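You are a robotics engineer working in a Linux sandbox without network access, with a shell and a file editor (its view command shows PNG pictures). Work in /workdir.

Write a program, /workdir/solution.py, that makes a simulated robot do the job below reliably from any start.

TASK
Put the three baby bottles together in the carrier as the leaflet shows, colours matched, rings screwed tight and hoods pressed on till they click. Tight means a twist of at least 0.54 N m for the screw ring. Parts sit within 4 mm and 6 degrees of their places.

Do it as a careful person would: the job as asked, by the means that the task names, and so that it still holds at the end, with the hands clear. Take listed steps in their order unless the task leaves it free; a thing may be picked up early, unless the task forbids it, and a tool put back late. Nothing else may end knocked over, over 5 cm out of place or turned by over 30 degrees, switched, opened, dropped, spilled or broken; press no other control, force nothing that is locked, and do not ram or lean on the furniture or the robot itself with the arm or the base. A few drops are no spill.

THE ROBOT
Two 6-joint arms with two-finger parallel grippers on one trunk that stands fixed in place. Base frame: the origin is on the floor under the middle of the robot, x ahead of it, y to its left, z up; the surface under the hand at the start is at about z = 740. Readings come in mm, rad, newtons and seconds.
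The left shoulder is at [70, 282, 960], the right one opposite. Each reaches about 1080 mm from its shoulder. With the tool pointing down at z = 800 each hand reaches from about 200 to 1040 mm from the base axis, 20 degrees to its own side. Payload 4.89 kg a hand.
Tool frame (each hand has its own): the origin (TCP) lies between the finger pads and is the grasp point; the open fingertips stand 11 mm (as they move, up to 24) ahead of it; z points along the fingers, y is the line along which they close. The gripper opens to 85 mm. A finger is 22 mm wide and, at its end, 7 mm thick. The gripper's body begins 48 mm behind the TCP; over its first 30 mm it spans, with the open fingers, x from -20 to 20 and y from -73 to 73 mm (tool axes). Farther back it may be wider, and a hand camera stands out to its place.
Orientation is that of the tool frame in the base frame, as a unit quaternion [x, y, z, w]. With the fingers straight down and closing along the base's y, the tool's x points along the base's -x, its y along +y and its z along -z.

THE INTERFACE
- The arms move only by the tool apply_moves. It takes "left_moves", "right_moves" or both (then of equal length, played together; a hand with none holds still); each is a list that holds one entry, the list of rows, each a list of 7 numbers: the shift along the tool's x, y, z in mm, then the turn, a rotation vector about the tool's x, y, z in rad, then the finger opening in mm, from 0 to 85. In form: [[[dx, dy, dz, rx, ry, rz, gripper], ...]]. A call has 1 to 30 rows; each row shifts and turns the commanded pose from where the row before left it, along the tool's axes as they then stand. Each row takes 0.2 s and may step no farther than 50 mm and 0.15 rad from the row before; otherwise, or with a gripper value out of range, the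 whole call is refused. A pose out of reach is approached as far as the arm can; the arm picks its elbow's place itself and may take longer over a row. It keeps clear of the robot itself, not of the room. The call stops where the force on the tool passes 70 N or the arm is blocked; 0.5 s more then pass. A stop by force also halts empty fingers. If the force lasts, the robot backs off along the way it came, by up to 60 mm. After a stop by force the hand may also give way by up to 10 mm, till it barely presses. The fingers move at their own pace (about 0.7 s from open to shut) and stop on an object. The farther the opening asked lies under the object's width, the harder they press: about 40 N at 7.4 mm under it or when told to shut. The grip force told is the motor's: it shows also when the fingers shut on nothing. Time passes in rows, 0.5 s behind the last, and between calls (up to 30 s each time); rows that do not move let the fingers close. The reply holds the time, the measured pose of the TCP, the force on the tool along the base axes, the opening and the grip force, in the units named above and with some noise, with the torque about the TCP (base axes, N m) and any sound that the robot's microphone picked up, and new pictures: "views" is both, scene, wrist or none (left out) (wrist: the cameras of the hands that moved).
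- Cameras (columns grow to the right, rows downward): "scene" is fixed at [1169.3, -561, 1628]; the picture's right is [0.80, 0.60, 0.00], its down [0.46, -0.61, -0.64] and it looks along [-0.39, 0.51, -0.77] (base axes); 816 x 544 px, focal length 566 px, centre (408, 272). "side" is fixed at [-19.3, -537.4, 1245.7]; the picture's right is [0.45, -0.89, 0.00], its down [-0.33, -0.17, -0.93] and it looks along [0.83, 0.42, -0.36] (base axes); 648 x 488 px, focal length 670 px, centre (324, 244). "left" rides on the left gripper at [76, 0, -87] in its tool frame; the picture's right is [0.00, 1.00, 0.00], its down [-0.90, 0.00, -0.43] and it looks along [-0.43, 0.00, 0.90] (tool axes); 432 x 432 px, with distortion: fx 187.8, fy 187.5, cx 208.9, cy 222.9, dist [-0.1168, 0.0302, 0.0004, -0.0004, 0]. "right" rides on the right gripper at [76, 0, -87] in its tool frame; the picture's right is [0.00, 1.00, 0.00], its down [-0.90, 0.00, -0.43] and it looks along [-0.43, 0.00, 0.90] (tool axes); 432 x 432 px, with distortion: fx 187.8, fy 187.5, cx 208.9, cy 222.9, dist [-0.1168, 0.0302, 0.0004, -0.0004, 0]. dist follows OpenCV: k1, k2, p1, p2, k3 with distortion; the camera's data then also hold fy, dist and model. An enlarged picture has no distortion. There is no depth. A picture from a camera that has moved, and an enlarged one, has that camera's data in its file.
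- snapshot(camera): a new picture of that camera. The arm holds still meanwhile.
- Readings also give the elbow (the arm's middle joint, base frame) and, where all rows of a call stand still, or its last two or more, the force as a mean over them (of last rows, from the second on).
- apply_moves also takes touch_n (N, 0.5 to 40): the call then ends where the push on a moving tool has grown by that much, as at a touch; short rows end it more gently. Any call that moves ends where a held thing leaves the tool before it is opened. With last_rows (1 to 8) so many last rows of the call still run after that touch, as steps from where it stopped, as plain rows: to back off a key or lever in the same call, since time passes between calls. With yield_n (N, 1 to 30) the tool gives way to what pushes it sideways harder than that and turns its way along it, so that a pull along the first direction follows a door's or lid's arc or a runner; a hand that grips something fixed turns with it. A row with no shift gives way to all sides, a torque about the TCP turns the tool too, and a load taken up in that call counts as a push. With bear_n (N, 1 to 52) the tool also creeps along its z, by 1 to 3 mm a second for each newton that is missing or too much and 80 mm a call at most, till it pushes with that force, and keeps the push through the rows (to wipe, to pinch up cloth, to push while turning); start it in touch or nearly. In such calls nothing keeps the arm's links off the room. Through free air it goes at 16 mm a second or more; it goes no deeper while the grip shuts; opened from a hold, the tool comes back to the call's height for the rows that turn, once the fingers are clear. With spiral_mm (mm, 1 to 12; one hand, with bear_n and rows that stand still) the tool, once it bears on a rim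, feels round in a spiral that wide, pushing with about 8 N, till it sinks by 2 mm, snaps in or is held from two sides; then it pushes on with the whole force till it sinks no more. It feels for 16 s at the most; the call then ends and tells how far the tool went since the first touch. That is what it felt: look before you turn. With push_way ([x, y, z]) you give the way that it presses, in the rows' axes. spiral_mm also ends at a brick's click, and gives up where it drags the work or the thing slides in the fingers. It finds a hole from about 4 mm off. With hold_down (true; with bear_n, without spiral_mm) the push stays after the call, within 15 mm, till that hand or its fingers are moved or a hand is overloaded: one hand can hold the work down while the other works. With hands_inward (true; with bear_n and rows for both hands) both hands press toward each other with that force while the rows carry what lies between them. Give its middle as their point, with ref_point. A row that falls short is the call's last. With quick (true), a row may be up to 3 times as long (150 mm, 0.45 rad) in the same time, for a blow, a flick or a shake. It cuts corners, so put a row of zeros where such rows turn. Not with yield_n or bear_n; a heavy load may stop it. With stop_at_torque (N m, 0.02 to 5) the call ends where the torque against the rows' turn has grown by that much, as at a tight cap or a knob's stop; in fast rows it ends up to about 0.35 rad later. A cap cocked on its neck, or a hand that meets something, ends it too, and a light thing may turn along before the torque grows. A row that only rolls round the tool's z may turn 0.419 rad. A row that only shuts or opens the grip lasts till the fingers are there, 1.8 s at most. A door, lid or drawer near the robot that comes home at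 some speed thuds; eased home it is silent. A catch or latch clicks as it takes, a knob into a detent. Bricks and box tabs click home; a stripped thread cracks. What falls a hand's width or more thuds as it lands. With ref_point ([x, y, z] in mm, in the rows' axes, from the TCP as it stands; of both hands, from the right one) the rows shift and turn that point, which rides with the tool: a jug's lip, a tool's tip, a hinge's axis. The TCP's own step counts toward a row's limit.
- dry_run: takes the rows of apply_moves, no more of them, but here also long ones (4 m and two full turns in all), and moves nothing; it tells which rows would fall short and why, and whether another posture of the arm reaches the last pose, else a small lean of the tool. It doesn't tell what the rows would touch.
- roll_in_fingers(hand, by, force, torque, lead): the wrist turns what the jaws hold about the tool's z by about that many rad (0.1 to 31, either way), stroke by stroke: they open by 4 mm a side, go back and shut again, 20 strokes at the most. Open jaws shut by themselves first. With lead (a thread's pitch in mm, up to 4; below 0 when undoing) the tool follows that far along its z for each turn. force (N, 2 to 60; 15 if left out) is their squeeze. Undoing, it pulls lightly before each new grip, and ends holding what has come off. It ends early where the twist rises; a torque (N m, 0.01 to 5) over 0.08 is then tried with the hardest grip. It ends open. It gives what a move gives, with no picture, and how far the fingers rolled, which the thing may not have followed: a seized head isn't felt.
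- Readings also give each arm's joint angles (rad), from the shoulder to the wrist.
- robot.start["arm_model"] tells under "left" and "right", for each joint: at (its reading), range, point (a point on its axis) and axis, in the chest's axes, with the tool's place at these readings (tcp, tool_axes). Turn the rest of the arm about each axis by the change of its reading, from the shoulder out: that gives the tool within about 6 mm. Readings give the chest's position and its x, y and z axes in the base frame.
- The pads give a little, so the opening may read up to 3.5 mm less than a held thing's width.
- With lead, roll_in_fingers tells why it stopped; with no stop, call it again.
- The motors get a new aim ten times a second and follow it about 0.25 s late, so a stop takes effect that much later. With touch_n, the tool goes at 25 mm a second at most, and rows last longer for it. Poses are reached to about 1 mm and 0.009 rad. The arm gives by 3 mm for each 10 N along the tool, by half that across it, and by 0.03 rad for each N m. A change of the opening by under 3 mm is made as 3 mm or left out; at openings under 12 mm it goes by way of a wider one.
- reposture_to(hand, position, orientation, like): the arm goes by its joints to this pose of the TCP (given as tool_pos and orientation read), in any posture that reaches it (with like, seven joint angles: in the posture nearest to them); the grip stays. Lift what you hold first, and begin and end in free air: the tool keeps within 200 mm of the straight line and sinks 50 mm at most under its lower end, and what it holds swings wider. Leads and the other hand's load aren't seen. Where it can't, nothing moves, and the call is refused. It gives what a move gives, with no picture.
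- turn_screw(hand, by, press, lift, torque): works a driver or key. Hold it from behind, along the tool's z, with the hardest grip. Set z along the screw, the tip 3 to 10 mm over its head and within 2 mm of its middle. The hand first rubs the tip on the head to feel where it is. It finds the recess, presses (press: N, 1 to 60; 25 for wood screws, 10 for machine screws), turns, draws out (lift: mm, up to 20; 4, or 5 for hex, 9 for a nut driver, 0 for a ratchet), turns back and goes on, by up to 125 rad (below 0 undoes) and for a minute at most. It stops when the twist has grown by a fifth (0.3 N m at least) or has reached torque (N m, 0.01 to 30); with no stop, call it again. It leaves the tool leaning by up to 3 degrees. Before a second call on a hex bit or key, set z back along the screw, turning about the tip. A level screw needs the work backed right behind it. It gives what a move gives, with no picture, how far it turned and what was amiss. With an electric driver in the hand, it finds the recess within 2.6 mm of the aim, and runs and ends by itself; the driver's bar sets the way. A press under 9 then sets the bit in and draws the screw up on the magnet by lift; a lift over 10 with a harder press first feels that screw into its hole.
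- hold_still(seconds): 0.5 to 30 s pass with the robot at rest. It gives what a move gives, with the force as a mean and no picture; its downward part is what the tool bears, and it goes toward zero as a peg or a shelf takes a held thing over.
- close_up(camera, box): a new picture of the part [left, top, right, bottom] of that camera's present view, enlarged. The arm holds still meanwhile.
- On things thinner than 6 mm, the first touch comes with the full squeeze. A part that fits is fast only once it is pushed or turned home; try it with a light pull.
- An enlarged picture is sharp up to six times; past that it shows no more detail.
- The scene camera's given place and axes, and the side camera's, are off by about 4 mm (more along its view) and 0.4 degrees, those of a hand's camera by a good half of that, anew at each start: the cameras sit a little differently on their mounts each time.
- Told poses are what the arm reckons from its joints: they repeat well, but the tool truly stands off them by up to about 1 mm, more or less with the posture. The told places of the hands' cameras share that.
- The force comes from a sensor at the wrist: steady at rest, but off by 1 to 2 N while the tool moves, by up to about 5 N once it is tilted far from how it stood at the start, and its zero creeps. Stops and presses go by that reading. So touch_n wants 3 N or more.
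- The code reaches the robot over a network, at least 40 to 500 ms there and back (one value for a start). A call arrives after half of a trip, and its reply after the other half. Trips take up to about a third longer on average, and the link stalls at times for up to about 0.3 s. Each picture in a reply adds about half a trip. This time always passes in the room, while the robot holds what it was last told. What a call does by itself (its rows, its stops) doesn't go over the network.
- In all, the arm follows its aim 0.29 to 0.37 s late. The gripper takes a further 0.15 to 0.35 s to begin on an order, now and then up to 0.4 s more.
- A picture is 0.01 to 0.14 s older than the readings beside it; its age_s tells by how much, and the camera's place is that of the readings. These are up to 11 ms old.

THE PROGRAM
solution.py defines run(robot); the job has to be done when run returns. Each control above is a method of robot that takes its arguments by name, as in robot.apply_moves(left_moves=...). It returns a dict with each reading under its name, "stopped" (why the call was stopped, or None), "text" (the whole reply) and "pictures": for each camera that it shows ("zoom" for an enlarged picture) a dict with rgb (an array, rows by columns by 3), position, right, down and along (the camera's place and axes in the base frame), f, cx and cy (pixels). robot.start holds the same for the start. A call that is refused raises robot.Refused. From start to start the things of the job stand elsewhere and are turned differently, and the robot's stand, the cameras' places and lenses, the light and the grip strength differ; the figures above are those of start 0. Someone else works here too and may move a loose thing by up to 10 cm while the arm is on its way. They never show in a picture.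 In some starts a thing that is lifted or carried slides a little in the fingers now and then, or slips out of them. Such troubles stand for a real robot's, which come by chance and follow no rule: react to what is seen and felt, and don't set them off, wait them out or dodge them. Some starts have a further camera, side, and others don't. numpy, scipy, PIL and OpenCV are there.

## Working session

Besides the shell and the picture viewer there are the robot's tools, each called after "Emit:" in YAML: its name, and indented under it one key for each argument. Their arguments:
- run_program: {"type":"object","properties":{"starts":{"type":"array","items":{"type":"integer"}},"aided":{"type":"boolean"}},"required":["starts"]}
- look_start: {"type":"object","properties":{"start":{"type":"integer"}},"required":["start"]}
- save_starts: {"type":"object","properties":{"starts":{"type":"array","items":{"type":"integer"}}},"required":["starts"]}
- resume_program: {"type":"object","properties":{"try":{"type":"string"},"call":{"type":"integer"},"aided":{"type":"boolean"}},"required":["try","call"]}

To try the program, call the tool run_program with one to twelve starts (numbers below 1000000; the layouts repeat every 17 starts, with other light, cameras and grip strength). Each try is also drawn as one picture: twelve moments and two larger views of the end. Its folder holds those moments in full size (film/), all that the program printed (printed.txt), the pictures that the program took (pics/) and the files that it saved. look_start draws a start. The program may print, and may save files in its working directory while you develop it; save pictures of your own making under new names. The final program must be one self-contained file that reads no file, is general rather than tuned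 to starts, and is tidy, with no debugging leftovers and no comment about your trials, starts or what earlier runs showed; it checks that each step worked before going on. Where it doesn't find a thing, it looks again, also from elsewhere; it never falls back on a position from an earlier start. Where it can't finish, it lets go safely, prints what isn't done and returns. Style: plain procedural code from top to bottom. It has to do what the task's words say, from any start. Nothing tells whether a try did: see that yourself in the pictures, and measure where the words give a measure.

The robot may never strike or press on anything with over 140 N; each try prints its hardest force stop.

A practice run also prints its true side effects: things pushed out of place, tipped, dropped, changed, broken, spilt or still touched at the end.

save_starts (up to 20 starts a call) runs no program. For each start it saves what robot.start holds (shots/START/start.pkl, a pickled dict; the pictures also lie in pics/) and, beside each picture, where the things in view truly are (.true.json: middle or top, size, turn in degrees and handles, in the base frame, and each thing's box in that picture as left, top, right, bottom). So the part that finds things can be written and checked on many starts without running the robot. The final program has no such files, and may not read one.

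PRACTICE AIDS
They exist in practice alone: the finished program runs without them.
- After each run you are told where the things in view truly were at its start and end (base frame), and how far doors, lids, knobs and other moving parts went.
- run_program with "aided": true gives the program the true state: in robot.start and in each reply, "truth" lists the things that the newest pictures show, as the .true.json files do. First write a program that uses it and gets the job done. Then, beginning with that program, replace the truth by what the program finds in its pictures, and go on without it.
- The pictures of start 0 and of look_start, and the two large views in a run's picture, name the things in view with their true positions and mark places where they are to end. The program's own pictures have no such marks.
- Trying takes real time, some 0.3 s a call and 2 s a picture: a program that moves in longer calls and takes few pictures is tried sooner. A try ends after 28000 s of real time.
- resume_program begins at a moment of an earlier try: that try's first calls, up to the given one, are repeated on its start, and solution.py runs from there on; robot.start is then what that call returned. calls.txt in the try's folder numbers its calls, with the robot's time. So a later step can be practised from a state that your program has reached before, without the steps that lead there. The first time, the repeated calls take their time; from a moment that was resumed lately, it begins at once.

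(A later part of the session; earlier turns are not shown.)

Emit:
run_program:
  starts: [200,201,202,203]
  aided: true

```text
start 200: the program ran to its end; ended at 950 s after 479 calls; force stops 0; side effects: none; picture: runs/021_start200/film.png
truly, at the start (base frame, mm): bottle carrier middle [841.0, -64.0, 757.0], turned -80.0 degrees; vented bottle middle [824.0, 220.0, 790.0], turned -68.0 degrees; vent tube middle [942.0, 313.0, 795.0], turned -101.0 degrees; latex teat middle [673.0, 316.0, 759.0], turned -117.0 degrees; vented bottle middle [809.0, 140.0, 790.0], turned -95.0 degrees; vent tube middle [930.0, 249.0, 795.0], turned -101.0 degrees; latex teat middle [740.0, 235.0, 759.0], turned -75.0 degrees; vented bottle middle [822.0, 343.0, 790.0], turned -65.0 degrees; vent tube middle [918.0, 185.0, 795.0], turned -101.0 degrees; latex teat middle [741.0, 77.0, 759.0], turned -97.0 degrees; screw ring middle [683.0, -409.0, 750.0], turned -115.0 degrees; bottle hood middle [954.0, -385.0, 763.0], turned -83.0 degrees; screw ring middle [810.0, -267.0, 750.0], turned -83.0 degrees; bottle hood middle [820.0, -427.0, 763.0], turned -109.0 degrees; screw ring middle [696.0, -267.0, 750.0], turned -109.0 degrees; bottle hood middle [951.0, -207.0, 763.0], turned -86.0 degrees
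truly, at the end (base frame, mm): bottle carrier middle [810.0, -79.0, 757.0], turned -94.0 degrees; vented bottle middle [817.0, 11.0, 796.0], turned -103.0 degrees; vent tube middle [809.0, -80.0, 815.0], turned 154.0 degrees; latex teat middle [817.0, 11.0, 868.0], turned -14.0 degrees; vented bottle middle [809.0, -79.0, 796.0], turned -131.0 degrees; vent tube middle [816.0, 12.0, 815.0], turned 172.0 degrees; latex teat middle [809.0, -80.0, 868.0], turned -137.0 degrees; vented bottle middle [804.0, -169.0, 796.0], turned -112.0 degrees; vent tube middle [804.0, -169.0, 815.0], turned 172.0 degrees; latex teat middle [804.0, -169.0, 868.0], turned -126.0 degrees; screw ring middle [817.0, 11.0, 845.0], turned 91.0 degrees; bottle hood middle [817.0, 11.0, 872.0], turned -54.0 degrees; screw ring middle [809.0, -79.0, 845.0], turned 58.0 degrees; bottle hood middle [809.0, -79.0, 872.0], turned -84.0 degrees; screw ring middle [804.0, -169.0, 845.0], turned 74.0 degrees; bottle hood middle [804.0, -169.0, 872.0], turned -87.0 degrees
Trying again: the carrier is not yet within reach.
Trying again: the green vent slipped out of the fingers.
Trying again: the latex teat slipped out of the fingers.
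All three bottles are put together.

start 201: the program ran to its end; ended at 1382 s after 666 calls; force stops 0; side effects: none; picture: runs/021_start201/film.png
truly, at the start (base frame, mm): bottle carrier middle [819.0, -40.0, 757.0], turned -93.0 degrees; vented bottle middle [836.0, 216.0, 790.0], turned -78.0 degrees; vent tube middle [941.0, 225.0, 795.0], turned -82.0 degrees; latex teat middle [752.0, 280.0, 759.0], turned -122.0 degrees; vented bottle middle [806.0, 140.0, 790.0], turned -94.0 degrees; vent tube middle [949.0, 161.0, 795.0], turned -82.0 degrees; latex teat middle [698.0, 207.0, 759.0], turned -69.0 degrees; vented bottle middle [838.0, 335.0, 790.0], turned -63.0 degrees; vent tube middle [958.0, 96.0, 795.0], turned -82.0 degrees; latex teat middle [709.0, 125.0, 759.0], turned -60.0 degrees; screw ring middle [725.0, -460.0, 750.0], turned -112.0 degrees; bottle hood middle [780.0, -279.0, 763.0], turned -124.0 degrees; screw ring middle [685.0, -162.0, 750.0], turned -77.0 degrees; bottle hood middle [865.0, -441.0, 763.0], turned -73.0 degrees; screw ring middle [663.0, -332.0, 750.0], turned -86.0 degrees; bottle hood middle [923.0, -186.0, 763.0], turned -103.0 degrees
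truly, at the end (base frame, mm): bottle carrier middle [809.0, -59.0, 757.0], turned -88.0 degrees; vented bottle middle [807.0, 29.0, 796.0], turned -92.0 degrees; vent tube middle [814.0, -150.0, 815.0], turned -81.0 degrees; latex teat middle [864.0, -118.0, 751.0], turned 16.0 degrees; vented bottle middle [809.0, -60.0, 796.0], turned -122.0 degrees; vent tube middle [809.0, -60.0, 815.0], turned -61.0 degrees; latex teat middle [813.0, -150.0, 868.0], turned -103.0 degrees; vented bottle middle [813.0, -149.0, 796.0], turned -110.0 degrees; vent tube middle [806.0, 30.0, 815.0], turned -42.0 degrees; latex teat middle [809.0, -59.0, 868.0], turned -85.0 degrees; screw ring middle [725.0, -460.0, 750.0], turned -112.0 degrees; bottle hood middle [780.0, -279.0, 763.0], turned -124.0 degrees; screw ring middle [809.0, -60.0, 845.0], turned 108.0 degrees; bottle hood middle [809.0, -60.0, 872.0], turned -46.0 degrees; screw ring middle [813.0, -149.0, 845.0], turned 101.0 degrees; bottle hood middle [813.0, -149.0, 872.0], turned -103.0 degrees
Trying again: the latex teat does not sit in its place.
Trying again: the latex teat cannot be found.
Trying again: the latex teat cannot be found.
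Trying again: the latex teat cannot be found.
Trying again: the latex teat cannot be found.
Trying again: the latex teat cannot be found.
Not done: the pink bottle from putting on its teat on, because the latex teat cannot be found.

start 202: the program ran to its end; ended at 874 s after 410 calls; force stops 0; side effects: none; picture: runs/021_start202/film.png
truly, at the start (base frame, mm): bottle carrier middle [879.0, -59.0, 757.0], turned -115.0 degrees; vented bottle middle [806.0, 214.0, 790.0], turned -101.0 degrees; vent tube middle [930.0, 313.0, 795.0], turned -86.0 degrees; latex teat middle [675.0, 313.0, 759.0], turned -119.0 degrees; vented bottle middle [840.0, 140.0, 790.0], turned -92.0 degrees; vent tube middle [935.0, 249.0, 795.0], turned -86.0 degrees; latex teat middle [666.0, 224.0, 759.0], turned -108.0 degrees; vented bottle middle [809.0, 330.0, 790.0], turned -101.0 degrees; vent tube middle [940.0, 184.0, 795.0], turned -86.0 degrees; latex teat middle [748.0, 45.0, 759.0], turned -92.0 degrees; screw ring middle [766.0, -461.0, 750.0], turned -79.0 degrees; bottle hood middle [952.0, -335.0, 763.0], turned -93.0 degrees; screw ring middle [731.0, -264.0, 750.0], turned -114.0 degrees; bottle hood middle [879.0, -476.0, 763.0], turned -66.0 degrees; screw ring middle [804.0, -368.0, 750.0], turned -105.0 degrees; bottle hood middle [968.0, -261.0, 763.0], turned -86.0 degrees
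truly, at the end (base frame, mm): bottle carrier middle [800.0, -101.0, 757.0], turned -111.0 degrees; vented bottle middle [831.0, -18.0, 796.0], turned -133.0 degrees; vent tube middle [767.0, -186.0, 815.0], turned -80.0 degrees; latex teat middle [801.0, -102.0, 868.0], turned -151.0 degrees; vented bottle middle [801.0, -103.0, 796.0], turned -120.0 degrees; vent tube middle [831.0, -18.0, 815.0], turned -53.0 degrees; latex teat middle [768.0, -186.0, 868.0], turned -143.0 degrees; vented bottle middle [768.0, -186.0, 796.0], turned -154.0 degrees; vent tube middle [801.0, -102.0, 815.0], turned -59.0 degrees; latex teat middle [831.0, -18.0, 868.0], turned -117.0 degrees; screw ring middle [831.0, -18.0, 845.0], turned 130.0 degrees; bottle hood middle [831.0, -18.0, 872.0], turned -94.0 degrees; screw ring middle [801.0, -103.0, 845.0], turned 30.0 degrees; bottle hood middle [801.0, -103.0, 872.0], turned -36.0 degrees; screw ring middle [768.0, -186.0, 845.0], turned 84.0 degrees; bottle hood middle [768.0, -186.0, 872.0], turned -83.0 degrees
All three bottles are put together.

start 203: the program ran to its end; ended at 764 s after 411 calls; force stops 0; side effects: none; picture: runs/021_start203/film.png
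truly, at the start (base frame, mm): bottle carrier middle [822.0, -56.0, 757.0], turned -102.0 degrees; vented bottle middle [837.0, 221.0, 790.0], turned -68.0 degrees; vent tube middle [967.0, 263.0, 795.0], turned -87.0 degrees; latex teat middle [690.0, 315.0, 759.0], turned -100.0 degrees; vented bottle middle [841.0, 140.0, 790.0], turned -102.0 degrees; vent tube middle [970.0, 198.0, 795.0], turned -87.0 degrees; latex teat middle [754.0, 268.0, 759.0], turned -93.0 degrees; vented bottle middle [821.0, 351.0, 790.0], turned -92.0 degrees; vent tube middle [973.0, 134.0, 795.0], turned -87.0 degrees; latex teat middle [766.0, 183.0, 759.0], turned -91.0 degrees; screw ring middle [713.0, -466.0, 750.0], turned -123.0 degrees; bottle hood middle [877.0, -360.0, 763.0], turned -99.0 degrees; screw ring middle [700.0, -253.0, 750.0], turned -104.0 degrees; bottle hood middle [811.0, -465.0, 763.0], turned -111.0 degrees; screw ring middle [803.0, -265.0, 750.0], turned -66.0 degrees; bottle hood middle [944.0, -272.0, 763.0], turned -65.0 degrees
truly, at the end (base frame, mm): bottle carrier middle [802.0, -66.0, 757.0], turned -94.0 degrees; vented bottle middle [807.0, 24.0, 796.0], turned -93.0 degrees; vent tube middle [796.0, -155.0, 815.0], turned -91.0 degrees; latex teat middle [796.0, -154.0, 868.0], turned -153.0 degrees; vented bottle middle [801.0, -65.0, 796.0], turned -132.0 degrees; vent tube middle [806.0, 25.0, 815.0], turned -49.0 degrees; latex teat middle [800.0, -64.0, 868.0], turned -129.0 degrees; vented bottle middle [795.0, -154.0, 796.0], turned -142.0 degrees; vent tube middle [800.0, -64.0, 815.0], turned -68.0 degrees; latex teat middle [806.0, 25.0, 868.0], turned -110.0 degrees; screw ring middle [807.0, 24.0, 845.0], turned 95.0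 degrees; bottle hood middle [807.0, 24.0, 872.0], turned -66.0 degrees; screw ring middle [801.0, -65.0, 845.0], turned 89.0 degrees; bottle hood middle [801.0, -65.0, 872.0], turned -83.0 degrees; screw ring middle [795.0, -154.0, 845.0], turned 120.0 degrees; bottle hood middle [795.0, -154.0, 872.0], turned -62.0 degrees
All three bottles are put together.
```

```bash
cd /workdir && grep -n "!!!" runs/021_start20[0-3]/log.txt | cut -c1-330; echo; f=runs/021_start201/log.txt; n=$(grep -n "does not sit" $f | head -1 | cut -d: -f1); sed -n "$((n-32)),$((n+3))p" $f | grep -v "fit_patch\|note_standing\|note_lost" | cut -c1-230
```

```text
runs/021_start200/log.txt:258:[80 86] !!! TROUBLE the carrier is not yet within reach
runs/021_start200/log.txt:538:[183 281] !!! SLIP green-vent [928.8 249.3 841.   -0.   -0.    0. ]
runs/021_start200/log.txt:539:[184 281] !!! NOW [('vent tube', [808.0, -80.0, 815.0], 0), ('vent tube', [929.0, 249.0, 795.0], 0), ('vent tube', [802.0, -169.0, 815.0], 0)]
runs/021_start200/log.txt:541:[185 283] !!! TROUBLE the green vent slipped out of the fingers
runs/021_start200/log.txt:632:[210 336] !!! SLIP latex-teat [691.5 238.7 869.6  -0.   -0.    0. ]
runs/021_start200/log.txt:633:[211 336] !!! NOW [('latex teat', [701.0, 189.0, 751.0], 110), ('latex teat', [741.0, 235.0, 759.0], 0), ('latex teat', [741.0, 77.0, 759.0], 0)]
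runs/021_start200/log.txt:635:[212 338] !!! TROUBLE the latex teat slipped out of the fingers
runs/021_start201/log.txt:474:[189 322] !!! TROUBLE the latex teat does not sit in its place
runs/021_start201/log.txt:1996:[295 541] !!! TROUBLE the latex teat cannot be found
runs/021_start201/log.txt:2735:[343 641] !!! TROUBLE the latex teat cannot be found
runs/021_start201/log.txt:3462:[389 740] !!! TROUBLE the latex teat cannot be found
runs/021_start201/log.txt:4166:[434 838] !!! TROUBLE the latex teat cannot be found
runs/021_start201/log.txt:4886:[479 936] !!! TROUBLE the latex teat cannot be found
runs/021_start201/log.txt:5611:[527 1035] !!! TROUBLE the latex teat cannot be found

[170 285]     fit check_load latex-teat sup 1.01 [ 811.7 -150.2  869.2] d [ 0.  0. -0.  0.  0.  0.] err [-1.3  0.7 -0.3] tilt 0
[170 285]     fit check_load latex-teat sup 1.01 [ 811.7 -150.2  869.4] d [0.  0.  0.2 0.  0.  0. ] err [-1.3  0.7 -0.1] tilt 0
[170 285]     fit check_load latex-teat sup 1.01 [ 810.9 -149.6  869.5] d [-0.8  0.6  0.4  1.1  1.5  0. ] err [-1.6  0.9  0. ] tilt 0
[171 285]     fit refit_bottle blue-bottle sup 1.00 [ 811.  -148.8  746. ] d [-0.3  0.   0.   0.   0.   0. ] err [0.  0.2 0. ] tilt 0
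[172 288]    l 4 {'touch_n': 5.0} [ 806.9 -145.1  894.7] F [-1.1 -0.8  0.9] Tz 0.1 gap 20.0 19.6 
[173 291]    l 13 {'touch_n': 5.0} [ 807.1 -146.6  889.8] F [-1.1 -0.7  2.4] Tz 0.11 gap 20.0 19.5 stopped in row 10 (left hand): touch
[174 293]    l 5  [ 806.7 -146.4  944.7] F [-0.9 -1.4  0.6] Tz 0.11 gap 43.9 0.0 
[175 293]     fit fit_part latex-teat sup 0.98 [ 810.6 -147.9  849. ] d [-0.4  0.9  0.   0.   0.   0. ] err [-0.4  0.1  0.5] tilt 0
[175 293] > fit_part teat yellow
[175 293] > pick_up left latex-teat [807.8 -60.6 849.    0.    0.    0. ]
[175 293] > close_on left latex-teat  0.6 5
[176 301]    l 22  [751.  280.6 824.7] F [-0.1 -0.3  0.6] Tz 0.03 gap 43.9 0.0 
[178 301]     fit close_on latex-teat sup 1.00 [752.3 281.  740. ] d [0.3 0.3 0.  0.  0.  0. ] err [0.3 1.  0.5] tilt 0
[179 306]    l 14 {'touch_n': 5.0} [750.5 280.9 768.4] F [-0.1 -0.5  0.4] Tz 0.04 gap 43.9 0.0 
[180 306]     fit close_on latex-teat sup 0.95 [751.6 280.8 740. ] d [-0.7 -0.2  0.   0.   0.   0. ] err [-0.4  0.8  0.5] tilt 0
[181 308]    l 2  [750.5 280.8 769.2] F [ 0.2 -0.7  0.2] Tz 0.04 gap 19.5 18.9 
[182 308]     fit pick_up latex-teat sup 0.92 [751.4 280.8 740. ] d [-0.9 -0.2  0.   0.   0.   0. ] err [-0.6 -0.2 -0.5] tilt 0
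[183 315]    l 24  [809.6 -59.5 901. ] F [-0.5 -0.2  0.2] Tz 0.01 gap 19.2 19.1 
[184 315]     fit check_load latex-teat sup 0.14 [810.5 -59.8 871.8] d [0.1 0.2 0.  0.  0.  0. ] err [0.5 0.3 3.3] tilt 5
[184 315]     fit check_load latex-teat sup 0.97 [810.3 -60.2 866.9] d [-0.1 -0.3 -4.9  0.   0.   0. ] err [ 0.3 -0.2 -1.6] tilt 5
[184 315]     fit check_load latex-teat sup 0.89 [810.7 -60.4 867.4] d [ 0.3 -0.5 -4.4 -1.  -1.7  0. ] err [ 0.1 -0.  -1.1] tilt 5
[185 315]     fit refit_bottle yellow-bottle sup 1.00 [807.6 -60.5 746. ] d [-0.2  0.1  0.   0.   0.   0. ] err [-0.4  0.5  0. ] tilt 0
[186 317]    l 3 {'touch_n': 5.0} [806.6 -59.7 897.8] F [ 0.  -0.6  0.4] Tz 0.03 gap 19.2 18.8 
[187 320]    l 13 {'touch_n': 5.0} [807.2 -60.1 892.4] F [-0.3 -0.4  1.3] Tz 0.02 gap 19.2 18.6 stopped in row 9 (left hand): touch
[188 322]    l 5  [807.1 -60.2 946.6] F [-0.1 -0.5 -0.4] Tz 0.02 gap 43.9 0.1 
[189 322]     fit fit_part latex-teat sup 0.00 [807.6 -60.5 849. ] d [0. 0. 0. 0. 0. 0.] err [-3.4 87.5  0.5] tilt 0
[189 322] !!! TROUBLE the latex teat does not sit in its place
[189 322] > fit_part teat yellow
[190 325]    l 7  [699.2  19.7 965.9] F [-0.7 -0.6  1.2] Tz 0.06 gap 43.9 0.0 
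```

```bash
cd /workdir && python3 dev/ov.py 021_start201 170 180 182 184 185 189 175 191 && grep -h "check_load latex" runs/021_start20[0-3]/log.txt | awk 'NR%3==1' | cut -c1-150; grep -h -A3 "pick_up latex" runs/021_start20[0-3]/log.txt | grep " l " | cut -c1-150
```

```text
[224 359]     fit check_load latex-teat sup 1.03 [ 800.3 -169.5  870.9] d [-0.2 -0.4 -0.   0.   0.   0. ] err [-0.7  1.4  0.4] tilt 0
[238 386]     fit check_load latex-teat sup 0.92 [808.  -80.2 870.8] d [-0. -0. -0.  0.  0.  0.] err [-0.   0.8  0.3] tilt 0
[254 418]     fit check_load latex-teat sup 0.65 [671.6 280.  769.7] d [-0.  -0.3  0.   0.   0.   0. ] err [-3.3  3.   0.2] tilt 3
[266 442]     fit check_load latex-teat sup 0.98 [814.1  10.9 870.5] d [-0. -0.  0.  0.  0.  0.] err [-1.1  0.9  0. ] tilt 0
[170 285]     fit check_load latex-teat sup 1.01 [ 811.7 -150.2  869.2] d [ 0.  0. -0.  0.  0.  0.] err [-1.3  0.7 -0.3] tilt 0
[184 315]     fit check_load latex-teat sup 0.14 [810.5 -59.8 871.8] d [0.1 0.2 0.  0.  0.  0. ] err [0.5 0.3 3.3] tilt 5
[245 438]     fit check_load latex-teat sup 0.95 [807.9 -60.2 870.6] d [-0.1 -0.2 -0.   0.   0.   0. ] err [-1.2 -0.2  0.1] tilt 0
[172 296]     fit check_load latex-teat sup 1.00 [ 765.4 -184.6  870.9] d [0.1 0.1 0.  0.  0.  0. ] err [-0.5  0.4 -0.6] tilt 0
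[186 327]     fit check_load latex-teat sup 1.07 [ 799.9 -101.1  871.4] d [ 0.1  0.1 -0.   0.   0.   0. ] err [-0.2  0.1 -0.1] tilt 0
[200 352]     fit check_load latex-teat sup 1.02 [830.8 -15.3 871.7] d [0.2 0.4 0.  0.  0.  0. ] err [-0.3  0.7  0.2] tilt 0
[172 241]     fit check_load latex-teat sup 0.97 [ 795.2 -154.1  869.1] d [-0.2 -0.3  0.   0.   0.   0. ] err [ 0.2  1.  -0.4] tilt 0
[186 267]     fit check_load latex-teat sup 0.92 [801.2 -65.6 872.1] d [-0.2 -0.4 -0.   0.   0.   0. ] err [ 0.1  0.5 -0.4] tilt 0
[200 288]     fit check_load latex-teat sup 0.93 [807.   23.1 871.1] d [ 0.  0. -0.  0.  0.  0.] err [0.1 1.3 0.6] tilt 0
[210 336]    l 30  [687.1 237.7 900.4] F [ 0.2  0.4 -1. ] Tz -0.05 gap 11.5 0.0 heard: thud | stopped in row 13 (left hand): the held thing left the t
[223 359]    l 20  [ 795.  -167.9  901.5] F [ 0.   0.4 -0.8] Tz -0.04 gap 18.7 21.2 
[237 386]    l 23  [805.2 -80.1 900.3] F [-0.4  0.8 -1.3] Tz -0.02 gap 19.2 20.3 
[251 410]    l 3  [709.3 198.7 802.6] F [-0.8 -0.5 -0.8] Tz 0.03 gap 18.5 20.6 
[252 416]    l 29  [655.9 278.2 802. ] F [ 0.6  1.  -0.7] Tz -0.18 gap 18.5 20.5 
[265 442]    l 22  [812.9  10.1 900.6] F [-0.4  0.3 -1. ] Tz -0.01 gap 18.7 19.6 
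[169 285]    l 25  [ 807.6 -147.4  900. ] F [-1.3 -0.6  0.8] Tz 0.1 gap 20.0 19.3 
[183 315]    l 24  [809.6 -59.5 901. ] F [-0.5 -0.2  0.2] Tz 0.01 gap 19.2 19.1 
[244 438]    l 18  [807.3 -59.7 898.8] F [-0.4  0.2  0.3] Tz 0.02 gap 19.5 18.5 
[171 296]    l 27  [ 762.7 -182.7  901.3] F [-0.1 -0.3 -0.5] Tz 0.03 gap 18.8 18.1 
[185 327]    l 27  [798.  -99.7 902. ] F [-0.2 -0.5  0.1] Tz 0.01 gap 19.1 18.7 
[199 352]    l 14  [829.9 -15.1 900.1] F [-0.8 -1.1 -0.1] Tz 0.05 gap 18.8 18.5 
[171 241]    l 29  [ 791.2 -152.   900.3] F [0.  0.  0.3] Tz -0.01 gap 19.2 17.6 
[185 267]    l 24  [800.2 -65.7 900. ] F [0.1 0.3 0.2] Tz -0.03 gap 19.6 17.6 
[199 288]    l 16  [806.2  22.8 900.7] F [0.3 0.5 0.4] Tz -0.01 gap 19.6 17.4 
```

View /workdir/dev/a.png

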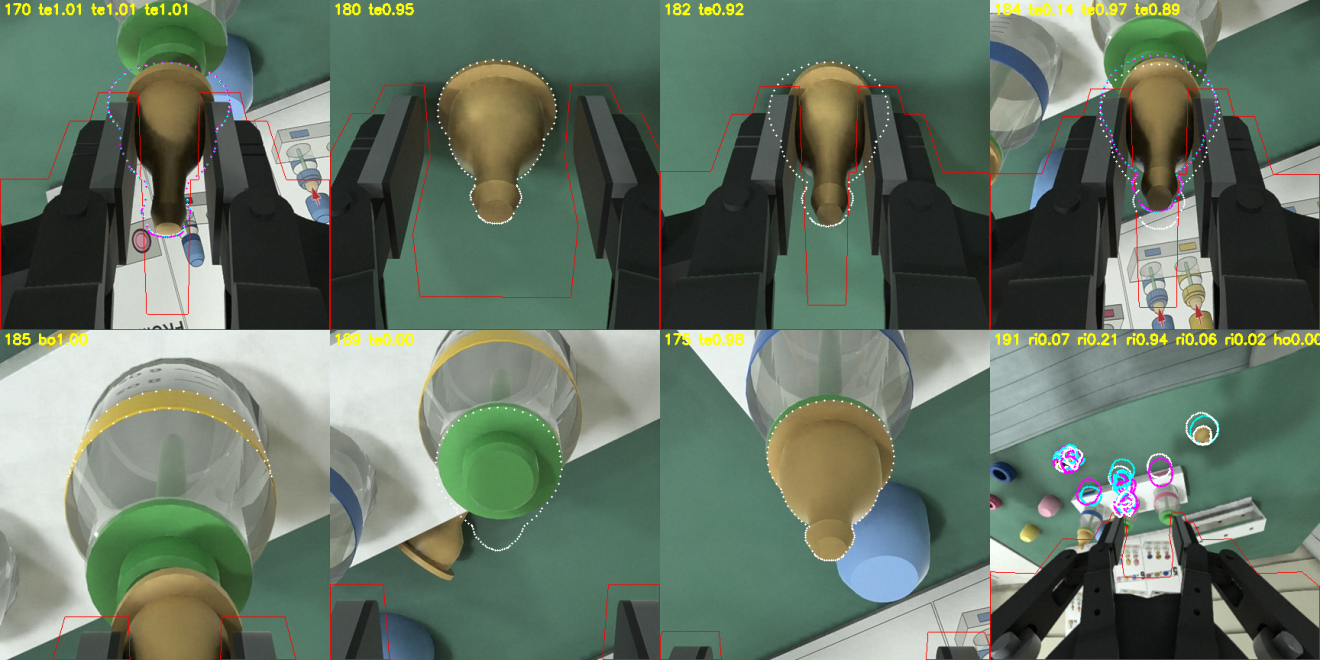

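```bash
cd /workdir && cat > /tmp/th.py <<'EOF'
import sys,re
for f in sys.argv[1:]:
    L=open(f).read().split('\n'); out=[]
    for i,l in enumerate(L):
        if 'fit fit_part latex' in l:
            mv=[x for x in L[i-9:i] if re.match(r'\[\d+ \d+\]    l',x)]; ck=[x for x in L[i-12:i] if 'check_load' in x]
            z=lambda x:float(re.search(r'\[([-\d. ]+)\] F',x).group(1).split()[2])
            ci=max(j for j in range(i) if 'check_load' in L[j]); m0=[x for x in L[:ci] if re.match(r'\[\d+ \d+\]    l',x)][-1]
            foot=float(re.search(r'sup [\d.]+ \[([-\d. ]+)\]',L[ci]).group(1).split()[2])
            out.append(f"{foot-z(m0)+z(mv[-2])-849:.1f}(g{re.search(r'gap ([0-9.]+)',mv[-2]).group(1)} s{re.search(r'sup ([0-9.]+)',l).group(1)})")
    print(f.split('/')[1],*out)
EOF
python3 /tmp/th.py runs/01[6-9]*/log.txt runs/021*/log.txt 2>&1 | tail -14; cat dev/exp_head.py; grep -n "" runs/021_start201/calls.txt | sed -n '176,192p' | cut -c1-150
```

```text
016_start1 -1.4(g44.1 s1.00) -2.5(g44.5 s1.00) -1.7(g44.1 s1.00)
016_start2 -2.7(g43.9 s1.00) -1.7(g43.9 s1.00) -2.3(g44.5 s1.00)
016_start3 -1.3(g44.5 s0.98) -0.7(g44.1 s1.00) -1.7(g44.1 s1.00)
016_start5 -1.4(g44.0 s1.00) -1.4(g44.4 s1.00) -1.3(g44.4 s1.00)
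018_start0 -1.1(g26.8 s1.00) -0.8(g26.8 s1.00) 6.3(g24.1 s1.00)
018_start6 0.1(g24.1 s1.00)
019_start111 -0.2(g26.5 s1.00) 0.9(g26.5 s1.00) 0.8(g26.5 s1.00)
019_start113 0.7(g26.3 s0.99) 0.4(g27.4 s1.00) -0.5(g27.4 s1.00)
019_start115 8.3(g26.0 s0.98) -0.5(g26.8 s1.00) -2.0(g26.4 s1.00)
019_start6 0.1(g24.4 s0.99) -0.4(g27.1 s1.00) 0.2(g26.7 s1.00)
021_start200 10.0(g18.7 s0.97) 9.0(g19.2 s1.00) 9.4(g18.7 s1.00)
021_start201 10.3(g20.0 s0.98) 9.8(g19.2 s0.00) 9.3(g19.5 s0.99)
021_start202 9.9(g18.8 s1.00) 10.4(g19.1 s1.00) 9.9(g18.8 s1.00)
021_start203 9.7(g19.2 s1.00) 9.3(g19.6 s1.00) 9.4(g19.6 s1.00)


def begin(robot):
    np.set_printoptions(precision=1,suppress=True,linewidth=200)
    state.update(robot=robot, reply=dict(robot.start), heard="", gains={}, wide={}, wells={}, things=[],
                 mount={hand: np.zeros(6) for hand in PARKED}, opening={h: robot.start[h+'_finger_gap'] for h in PARKED}, held=dict.fromkeys(PARKED))
def st(h): return f"{reading(h,'finger_gap')}/{reading(h,'grasp_force')}"+('!' if state['reply']['stopped'] else '')
176:176 301.1 s snapshot
177:177 301.6 s close_up
178:178 305.5 s apply_moves
179:179 305.8 s close_up
180:180 308.5 s apply_moves
181:181 308.8 s close_up
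182:182 314.8 s apply_moves
183:183 315.0 s close_up
184:184 315.5 s close_up
185:185 317.2 s apply_moves
186:186 319.8 s apply_moves
187:187 322.4 s apply_moves
188:188 322.7 s close_up
189:189 325.1 s apply_moves
190:190 325.4 s snapshot
191:191 326.5 s close_up
192:192 330.5 s apply_moves
```

```bash
cd /workdir && cat dev/slid.py; grep -h "fit check_load" runs/01[6-9]*/log.txt runs/021*/log.txt | grep -v "tilt [0-2]$" | cut -c1-150; grep -n "teat" dev/sol_016.py | head -20
```

```text
import sys,re
for f in sys.argv[1:]:
    L=[l for l in open(f) if 'fit check_load' in l]
    for a,b in zip(L[::3],L[2::3]):
        s=[float(re.search(r'sup (\S+)',x)[1]) for x in(a,b)]
        if s[1]>s[0]+.05 or s[0]<.7: print(f[5:-8],a.split()[0],a.split()[4],s,'still',a.split(' err')[1].strip(),'| slid d',b.split(' d ')[1].strip())
[246 390]     fit check_load latex-teat sup 0.80 [819.4 130.7 785.9] d [-0.1 -0.3  0.   0.   0.   0. ] err [-1.8  0.   0.4] tilt 109
[246 390]     fit check_load latex-teat sup 0.80 [819.3 130.5 785.7] d [-0.2 -0.4 -0.2  0.2  0.   0. ] err [-1.8 -0.1  0.3] tilt 109
[277 459]     fit check_load latex-teat sup 0.10 [808.9  25.2 871. ] d [-0.1 -0.   0.   0.   0.   0. ] err [ 3.8 -1.8  3.5] tilt 5
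[277 459]     fit check_load latex-teat sup 0.97 [805.8  26.4 869.1] d [-3.2  1.1 -1.9 -2.  -5.5  0. ] err [-1.1  0.1  1.5] tilt 5
[133 172]     fit check_load pink-bottle sup 1.00 [804.6 230.5 796.8] d [ 0.2 -0.4  0.   0.   0.   0. ] err [-0.4 -0.5  0.6] tilt 91
[133 172]     fit check_load pink-bottle sup 0.95 [804.6 230.1 796.2] d [ 0.2 -0.8 -0.7 -0.3  0.1  0. ] err [-0.4 -0.9  0.2] tilt 91
[245 392]     fit check_load latex-teat sup 0.77 [772.3 356.1 786.8] d [-0.5 -0.9  0.   0.   0.   0. ] err [ 1.4 -1.2  0.1] tilt 110
[245 392]     fit check_load latex-teat sup 0.77 [772.3 355.7 787.3] d [-0.5 -1.3  0.5 -0.3 -0.2  0. ] err [ 1.3 -1.6  0.6] tilt 110
[276 461]     fit check_load latex-teat sup 0.22 [680.4 312.  770.2] d [-0.  -0.1  0.   0.   0.   0. ] err [-4.6 -0.9  1.7] tilt 3
[276 461]     fit check_load latex-teat sup 1.00 [679.2 311.4 768.2] d [-1.2 -0.7 -2.1 -0.4  1.7  0. ] err [-5.2 -1.3 -0.4] tilt 3
[254 418]     fit check_load latex-teat sup 0.65 [671.6 280.  769.7] d [-0.  -0.3  0.   0.   0.   0. ] err [-3.3  3.   0.2] tilt 3
[254 418]     fit check_load latex-teat sup 0.75 [671.6 279.8 769.2] d [-0.  -0.4 -0.4  0.   0.   0. ] err [-3.3  2.8 -0.3] tilt 3
[254 418]     fit check_load latex-teat sup 0.82 [671.7 279.7 769.5] d [ 0.1 -0.6 -0.1 -0.1 -3.2  0. ] err [-4.3  2.7  0. ] tilt 3
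[184 315]     fit check_load latex-teat sup 0.14 [810.5 -59.8 871.8] d [0.1 0.2 0.  0.  0.  0. ] err [0.5 0.3 3.3] tilt 5
[184 315]     fit check_load latex-teat sup 0.97 [810.3 -60.2 866.9] d [-0.1 -0.3 -4.9  0.   0.   0. ] err [ 0.3 -0.2 -1.6] tilt 5
[184 315]     fit check_load latex-teat sup 0.89 [810.7 -60.4 867.4] d [ 0.3 -0.5 -4.4 -1.  -1.7  0. ] err [ 0.1 -0.  -1.1] tilt 5
3:The left hand sets in the bottles, vents and teats; the right hand screws on the rings, while the
33:    "teat": [(0, 0), (0, 17.5), (2, 17.5), (2, 14.2), (14.5, 12.8), (19.5, 10.3), (25, 5), (31.8, 5.2),
46:    "teat": [(17.5, 3), (14, 20), (6, 39)],
54:READY = {"bottle": 0, "vent": 11, "teat": 0, "ring": 0, "hood": 0}
55:SEATED = {"bottle": 6, "vent": 31, "teat": 109, "ring": 97, "hood": 110}
62:    "teat": dict(depth=16, beyond=8, above=4.2, open=44, shut=22.5, width=(19, 30), tilts=range(0, 41, 5)),
948:        if thing["kind"] in ("bottle", "teat"):
1015:    slack = {"bottle": 3, "vent": 9, "teat": 12, "ring": 11, "hood": 5}[kind]
1092:    parts += [("teat", "latex"), ("vent", "green")] * 3 + [("carrier", "white")]
1097:    for hand, kinds in (("left", ("bottle", "teat", "vent")), ("right", ("ring", "hood"))):
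1106:    for hand, kind in (("left", "bottle"), ("left", "vent"), ("left", "teat"), ("right", "ring"), ("left", "tight"),
```

```bash
cd /workdir && f=runs/021_start200/log.txt; sed -n '1,258p' $f | grep -v "fit_patch\|note_standing\|note_lost" | tail -22 | cut -c1-200; sed -n '520,541p;615,635p' $f | grep -v "fit_patch\|note_standing\|note_lost" | cut -c1-220
```

```text
[32 27] > calibrate right
[33 30]    r 11  [ 790.  -339.9  944.9] F [-0.1 -0.1  0. ] Tz 0.0 gap 85.2 0.0 
[43 37]    r 15  [ 789.9 -339.9  944.9] F [-0.6  0.   0.2] Tz 0.0 gap 85.2 0.1 
[52 46]    r 28  [ 790.  -340.1  944.9] F [-0.3  0.   0.1] Tz 0.01 gap 85.2 0.1 
[60 53]    r 15  [ 670.2 -399.8  999.8] F [ 0.  -0.1 -0.1] Tz 0.0 gap 85.2 0.0 
[60 53] > draw_carrier_near
[60 53] > find_carrier right
[61 57]    r 14  [681.6 -69.9 965. ] F [-0.4 -0.2  0.3] Tz 0.03 gap 85.2 0.1 
[62 57]     fit detect_carrier white-carrier sup 1.00 [840.4 -63.8 740. ] d [ 4.4  0.2  0.   0.   0.  -0. ] err [-0.6  0.2  0. ] tilt 0
[64 64]    r 22  [806.  -69.6 849.9] F [-0.6 -0.3  0.2] Tz 0.0 gap 31.9 0.0 
[66 64]     fit refit_carrier white-carrier sup 1.00 [840.5 -63.1 740. ] d [0.  0.7 0.  0.  0.  0.1] err [-0.5  0.9  0. ] tilt 0
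[67 71]    r 17 {'touch_n': 5.0} [806.6 -68.7 778. ] F [ 0.  -0.2  0.2] Tz 0.01 gap 31.9 0.1 
[68 71]     fit draw_carrier_near white-carrier sup 0.00 [840.5 -63.1 740. ] d [0. 0. 0. 0. 0. 0.] err [-59.5 -23.1   0. ] tilt 0
[69 73]    r 6  [806.4 -68.8 848.3] F [-0.5 -0.2 -0.2] Tz -0.02 gap 31.9 0.1 
[69 73] > find_carrier right
[70 78]    r 22  [681.5 -70.8 965.6] F [-0.6  0.2  0.5] Tz 0.02 gap 31.9 0.1 
[71 78]     fit detect_carrier white-carrier sup 0.41 [ 570.7 -193.1  740. ] d [10.7 -9.1  0.   0.   0.  -0.1] err [-329.3 -153.1    0. ] tilt 0
[74 82]    r 6  [650.    0.8 965.2] F [-0.3 -0.2  0.8] Tz 0.02 gap 31.9 0.1 
[75 82]     fit detect_carrier white-carrier sup 0.49 [566.4 285.  740. ] d [ 6.4 17.   0.   0.   0.  -0.1] err [-333.6  325.     0. ] tilt 0
[78 86]    r 8  [ 740.5 -140.3  964.3] F [-0.7  0.7  0.5] Tz 0.0 gap 31.9 0.0 
[79 86]     fit detect_carrier white-carrier sup 0.98 [900.3 -40.2 740. ] d [12.3 -0.2  0.   0.   0.   8.2] err [ 0.3 -0.2  0. ] tilt 0
[80 86] !!! TROUBLE the carrier is not yet within reach
[175 265]     fit fit_part green-vent sup 1.00 [806.5 -79.7 771. ] d [-1.1  0.6  0.   0.   0.   0. ] err [-1.5  0.3  0. ] tilt 0
[175 265] > fit_part vent pink
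[175 265] > pick_up left green-vent [814.7  10.  771.    0.    0.    0. ]
[175 265] > close_on left green-vent  54.9 20
[176 271]    l 19  [928.4 244.2 903.6] F [-0.4 -0.2 -0.2] Tz -0.01 gap 46.3 0.0 
[178 271]     fit close_on green-vent sup 1.00 [928.9 248.6 751. ] d [-2.3  0.3  0.   0.   0.   0. ] err [-1.1 -0.4  0. ] tilt 0
[179 276]    l 14 {'touch_n': 5.0} [926.  244.6 846.8] F [-0.2  0.   0.2] Tz -0.01 gap 46.3 0.1 
[180 276]     fit close_on green-vent sup 1.00 [929.6 249.1 751. ] d [0.8 0.5 0.  0.  0.  0. ] err [-0.4  0.1  0. ] tilt 0
[181 279]    l 2  [925.9 244.6 847. ] F [-0.1 -0.1  0. ] Tz 0.0 gap 34.8 35.8 
[182 279]     fit pick_up green-vent sup 1.00 [928.9 249.7 751. ] d [0.  1.1 0.  0.  0.  0. ] err [-0.1  0.7  0. ] tilt 0
[183 281]    l 27  [925.8 244.3 937. ] F [-0.7  0.  -0.8] Tz -0.05 gap 27.6 0.0 stopped in row 5 (left hand): the held thing left the tool
[183 281] !!! SLIP green-vent [928.8 249.3 841.   -0.   -0.    0. ]
[184 281] !!! NOW [('vent tube', [808.0, -80.0, 815.0], 0), ('vent tube', [929.0, 249.0, 795.0], 0), ('vent tube', [802.0, -169.0, 815.0], 0)]
[185 283]    l 4  [925.8 244.3 947.5] F [-0.6 -0.2 -0.3] Tz -0.02 gap 46.3 0.0 
[185 283] !!! TROUBLE the green vent slipped out of the fingers
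[202 317] > close_on left latex-teat  2.4 20
[203 325]    l 18  [666.9 316.3 824.5] F [ 0.1  0.4 -0.1] Tz -0.03 gap 43.2 0.0 
[205 325]     fit close_on latex-teat sup 1.00 [671.6 315.9 740. ] d [-0.3 -0.5  0.   0.   0.   0. ] err [-1.4 -0.1  0.5] tilt 0
[206 329]    l 13 {'touch_n': 5.0} [666.6 315.5 770.5] F [-0.3  0.5  0.3] Tz -0.03 gap 43.2 0.1 
[207 329]     fit close_on latex-teat sup 0.92 [670.9 315.6 740. ] d [-0.6 -0.3  0.   0.   0.   0. ] err [-2.1 -0.4  0.5] tilt 0
[208 332]    l 2  [666.5 315.5 770.8] F [ 0.   0.4 -0.3] Tz -0.03 gap 19.2 20.4 
[209 332]     fit pick_up latex-teat sup 1.00 [670.8 317.  740. ] d [-0.8  1.1  0.   0.   0.   0. ] err [-2.2  1.  -0.5] tilt 0
[210 336]    l 30  [687.1 237.7 900.4] F [ 0.2  0.4 -1. ] Tz -0.05 gap 11.5 0.0 heard: thud | stopped in row 13 (left hand): the held thing left the tool
[210 336] !!! SLIP latex-teat [691.5 238.7 869.6  -0.   -0.    0. ]
[211 336] !!! NOW [('latex teat', [701.0, 189.0, 751.0], 110), ('latex teat', [741.0, 235.0, 759.0], 0), ('latex teat', [741.0, 77.0, 759.0], 0)]
[212 338]    l 4  [686.9 237.5 910.7] F [-0.3  0.5 -0.9] Tz -0.04 gap 44.4 0.1 
[212 338] !!! TROUBLE the latex teat slipped out of the fingers
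```

```bash
cd /workdir && grep -h -B1 -A1 "!!! SLIP" runs/01[5-9]*/log.txt | cut -c1-260 | head -24; python3 dev/ov.py 021_start200 71 75 79 62
```

```text
[128 136]    l 19  [823.8 127.5 898. ] F [0.  1.1 0. ] Tz -0.03 gap 25.1 0.1 stopped in row 10 (left hand): the held thing left the tool
[128 136] !!! SLIP pink-bottle [825.8 127.8 789.8   0.    0.   -0. ]
[129 136] !!! NOW [('bottle carrier', [819.0, -116.0, 757.0], 0), ('vented bottle', [756.0, 150.0, 766.0], 90), ('vented bottle', [819.0, -116.0, 796.0], 0), ('vented bottle', [802.0, -205.0, 796.0], 0), ('bottle hood', [789.0, -317.0, 763.0], 0), ('bottle hoo
--
[182 266]    l 2  [696.5  82.2 769.5] F [1.  0.3 0.2] Tz -0.01 gap 26.5 0.1 stopped in row 2 (left hand): the held thing left the tool
[182 266] !!! SLIP None None
[184 266] !!! NOW []
--
[198 300]    l 2  [697.6  80.6 769.9] F [ 0.9 -0.2  0.1] Tz -0.01 gap 25.5 1.0 stopped in row 2 (left hand): the held thing left the tool
[198 300] !!! SLIP None None
[200 300] !!! NOW []
--
[211 321]    l 2  [696.6  79.5 768.8] F [ 1.3 -0.1 -0.5] Tz -0.01 gap 24.8 8.2 stopped in row 2 (left hand): the held thing left the tool
[211 321] !!! SLIP None None
[213 321] !!! NOW []
--
[227 354]    l 2  [742.3 152.6 769.4] F [ 1.4 -0.2  0. ] Tz 0.0 gap 25.8 0.0 stopped in row 2 (left hand): the held thing left the tool
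[227 354] !!! SLIP None None
[229 354] !!! NOW []
--
[118 147]    l 16  [886.  231.4 892.4] F [ 0.5 -0.2 -0.5] Tz -0.01 gap 25.2 0.1 stopped in row 6 (left hand): the held thing left the tool
[118 147] !!! SLIP pink-bottle [888.4 231.5 785.2   0.   -0.    0. ]
[120 147] !!! NOW [('vented bottle', [907.0, 188.0, 766.0], 90), ('vented bottle', [828.0, -84.0, 796.0], 0), ('vented bottle', [840.0, -172.0, 796.0], 0)]
--
```

View /workdir/dev/a.png

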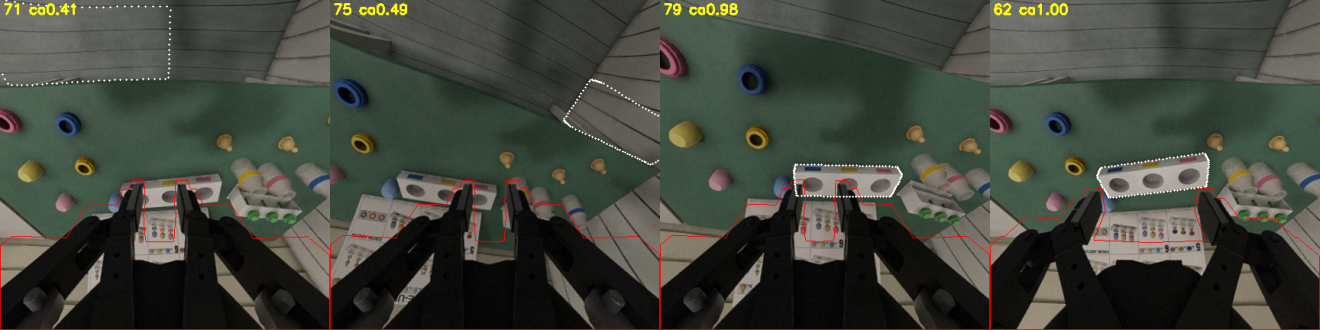

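```bash
cd /workdir && a=$(for r in 021_start200 021_start202 021_start203 021_start201; do echo -n "$r "; grep "check_load green" runs/$r/log.txt | awk 'NR%3==1' | head -2 | sed 's/^\[\([0-9]*\) .*/\1/' | tr '\n' ' '; done); echo $a; python3 dev/ov.py $a
```

```text
021_start200 156 170 021_start202 130 144 021_start203 130 144 021_start201 128 142
```

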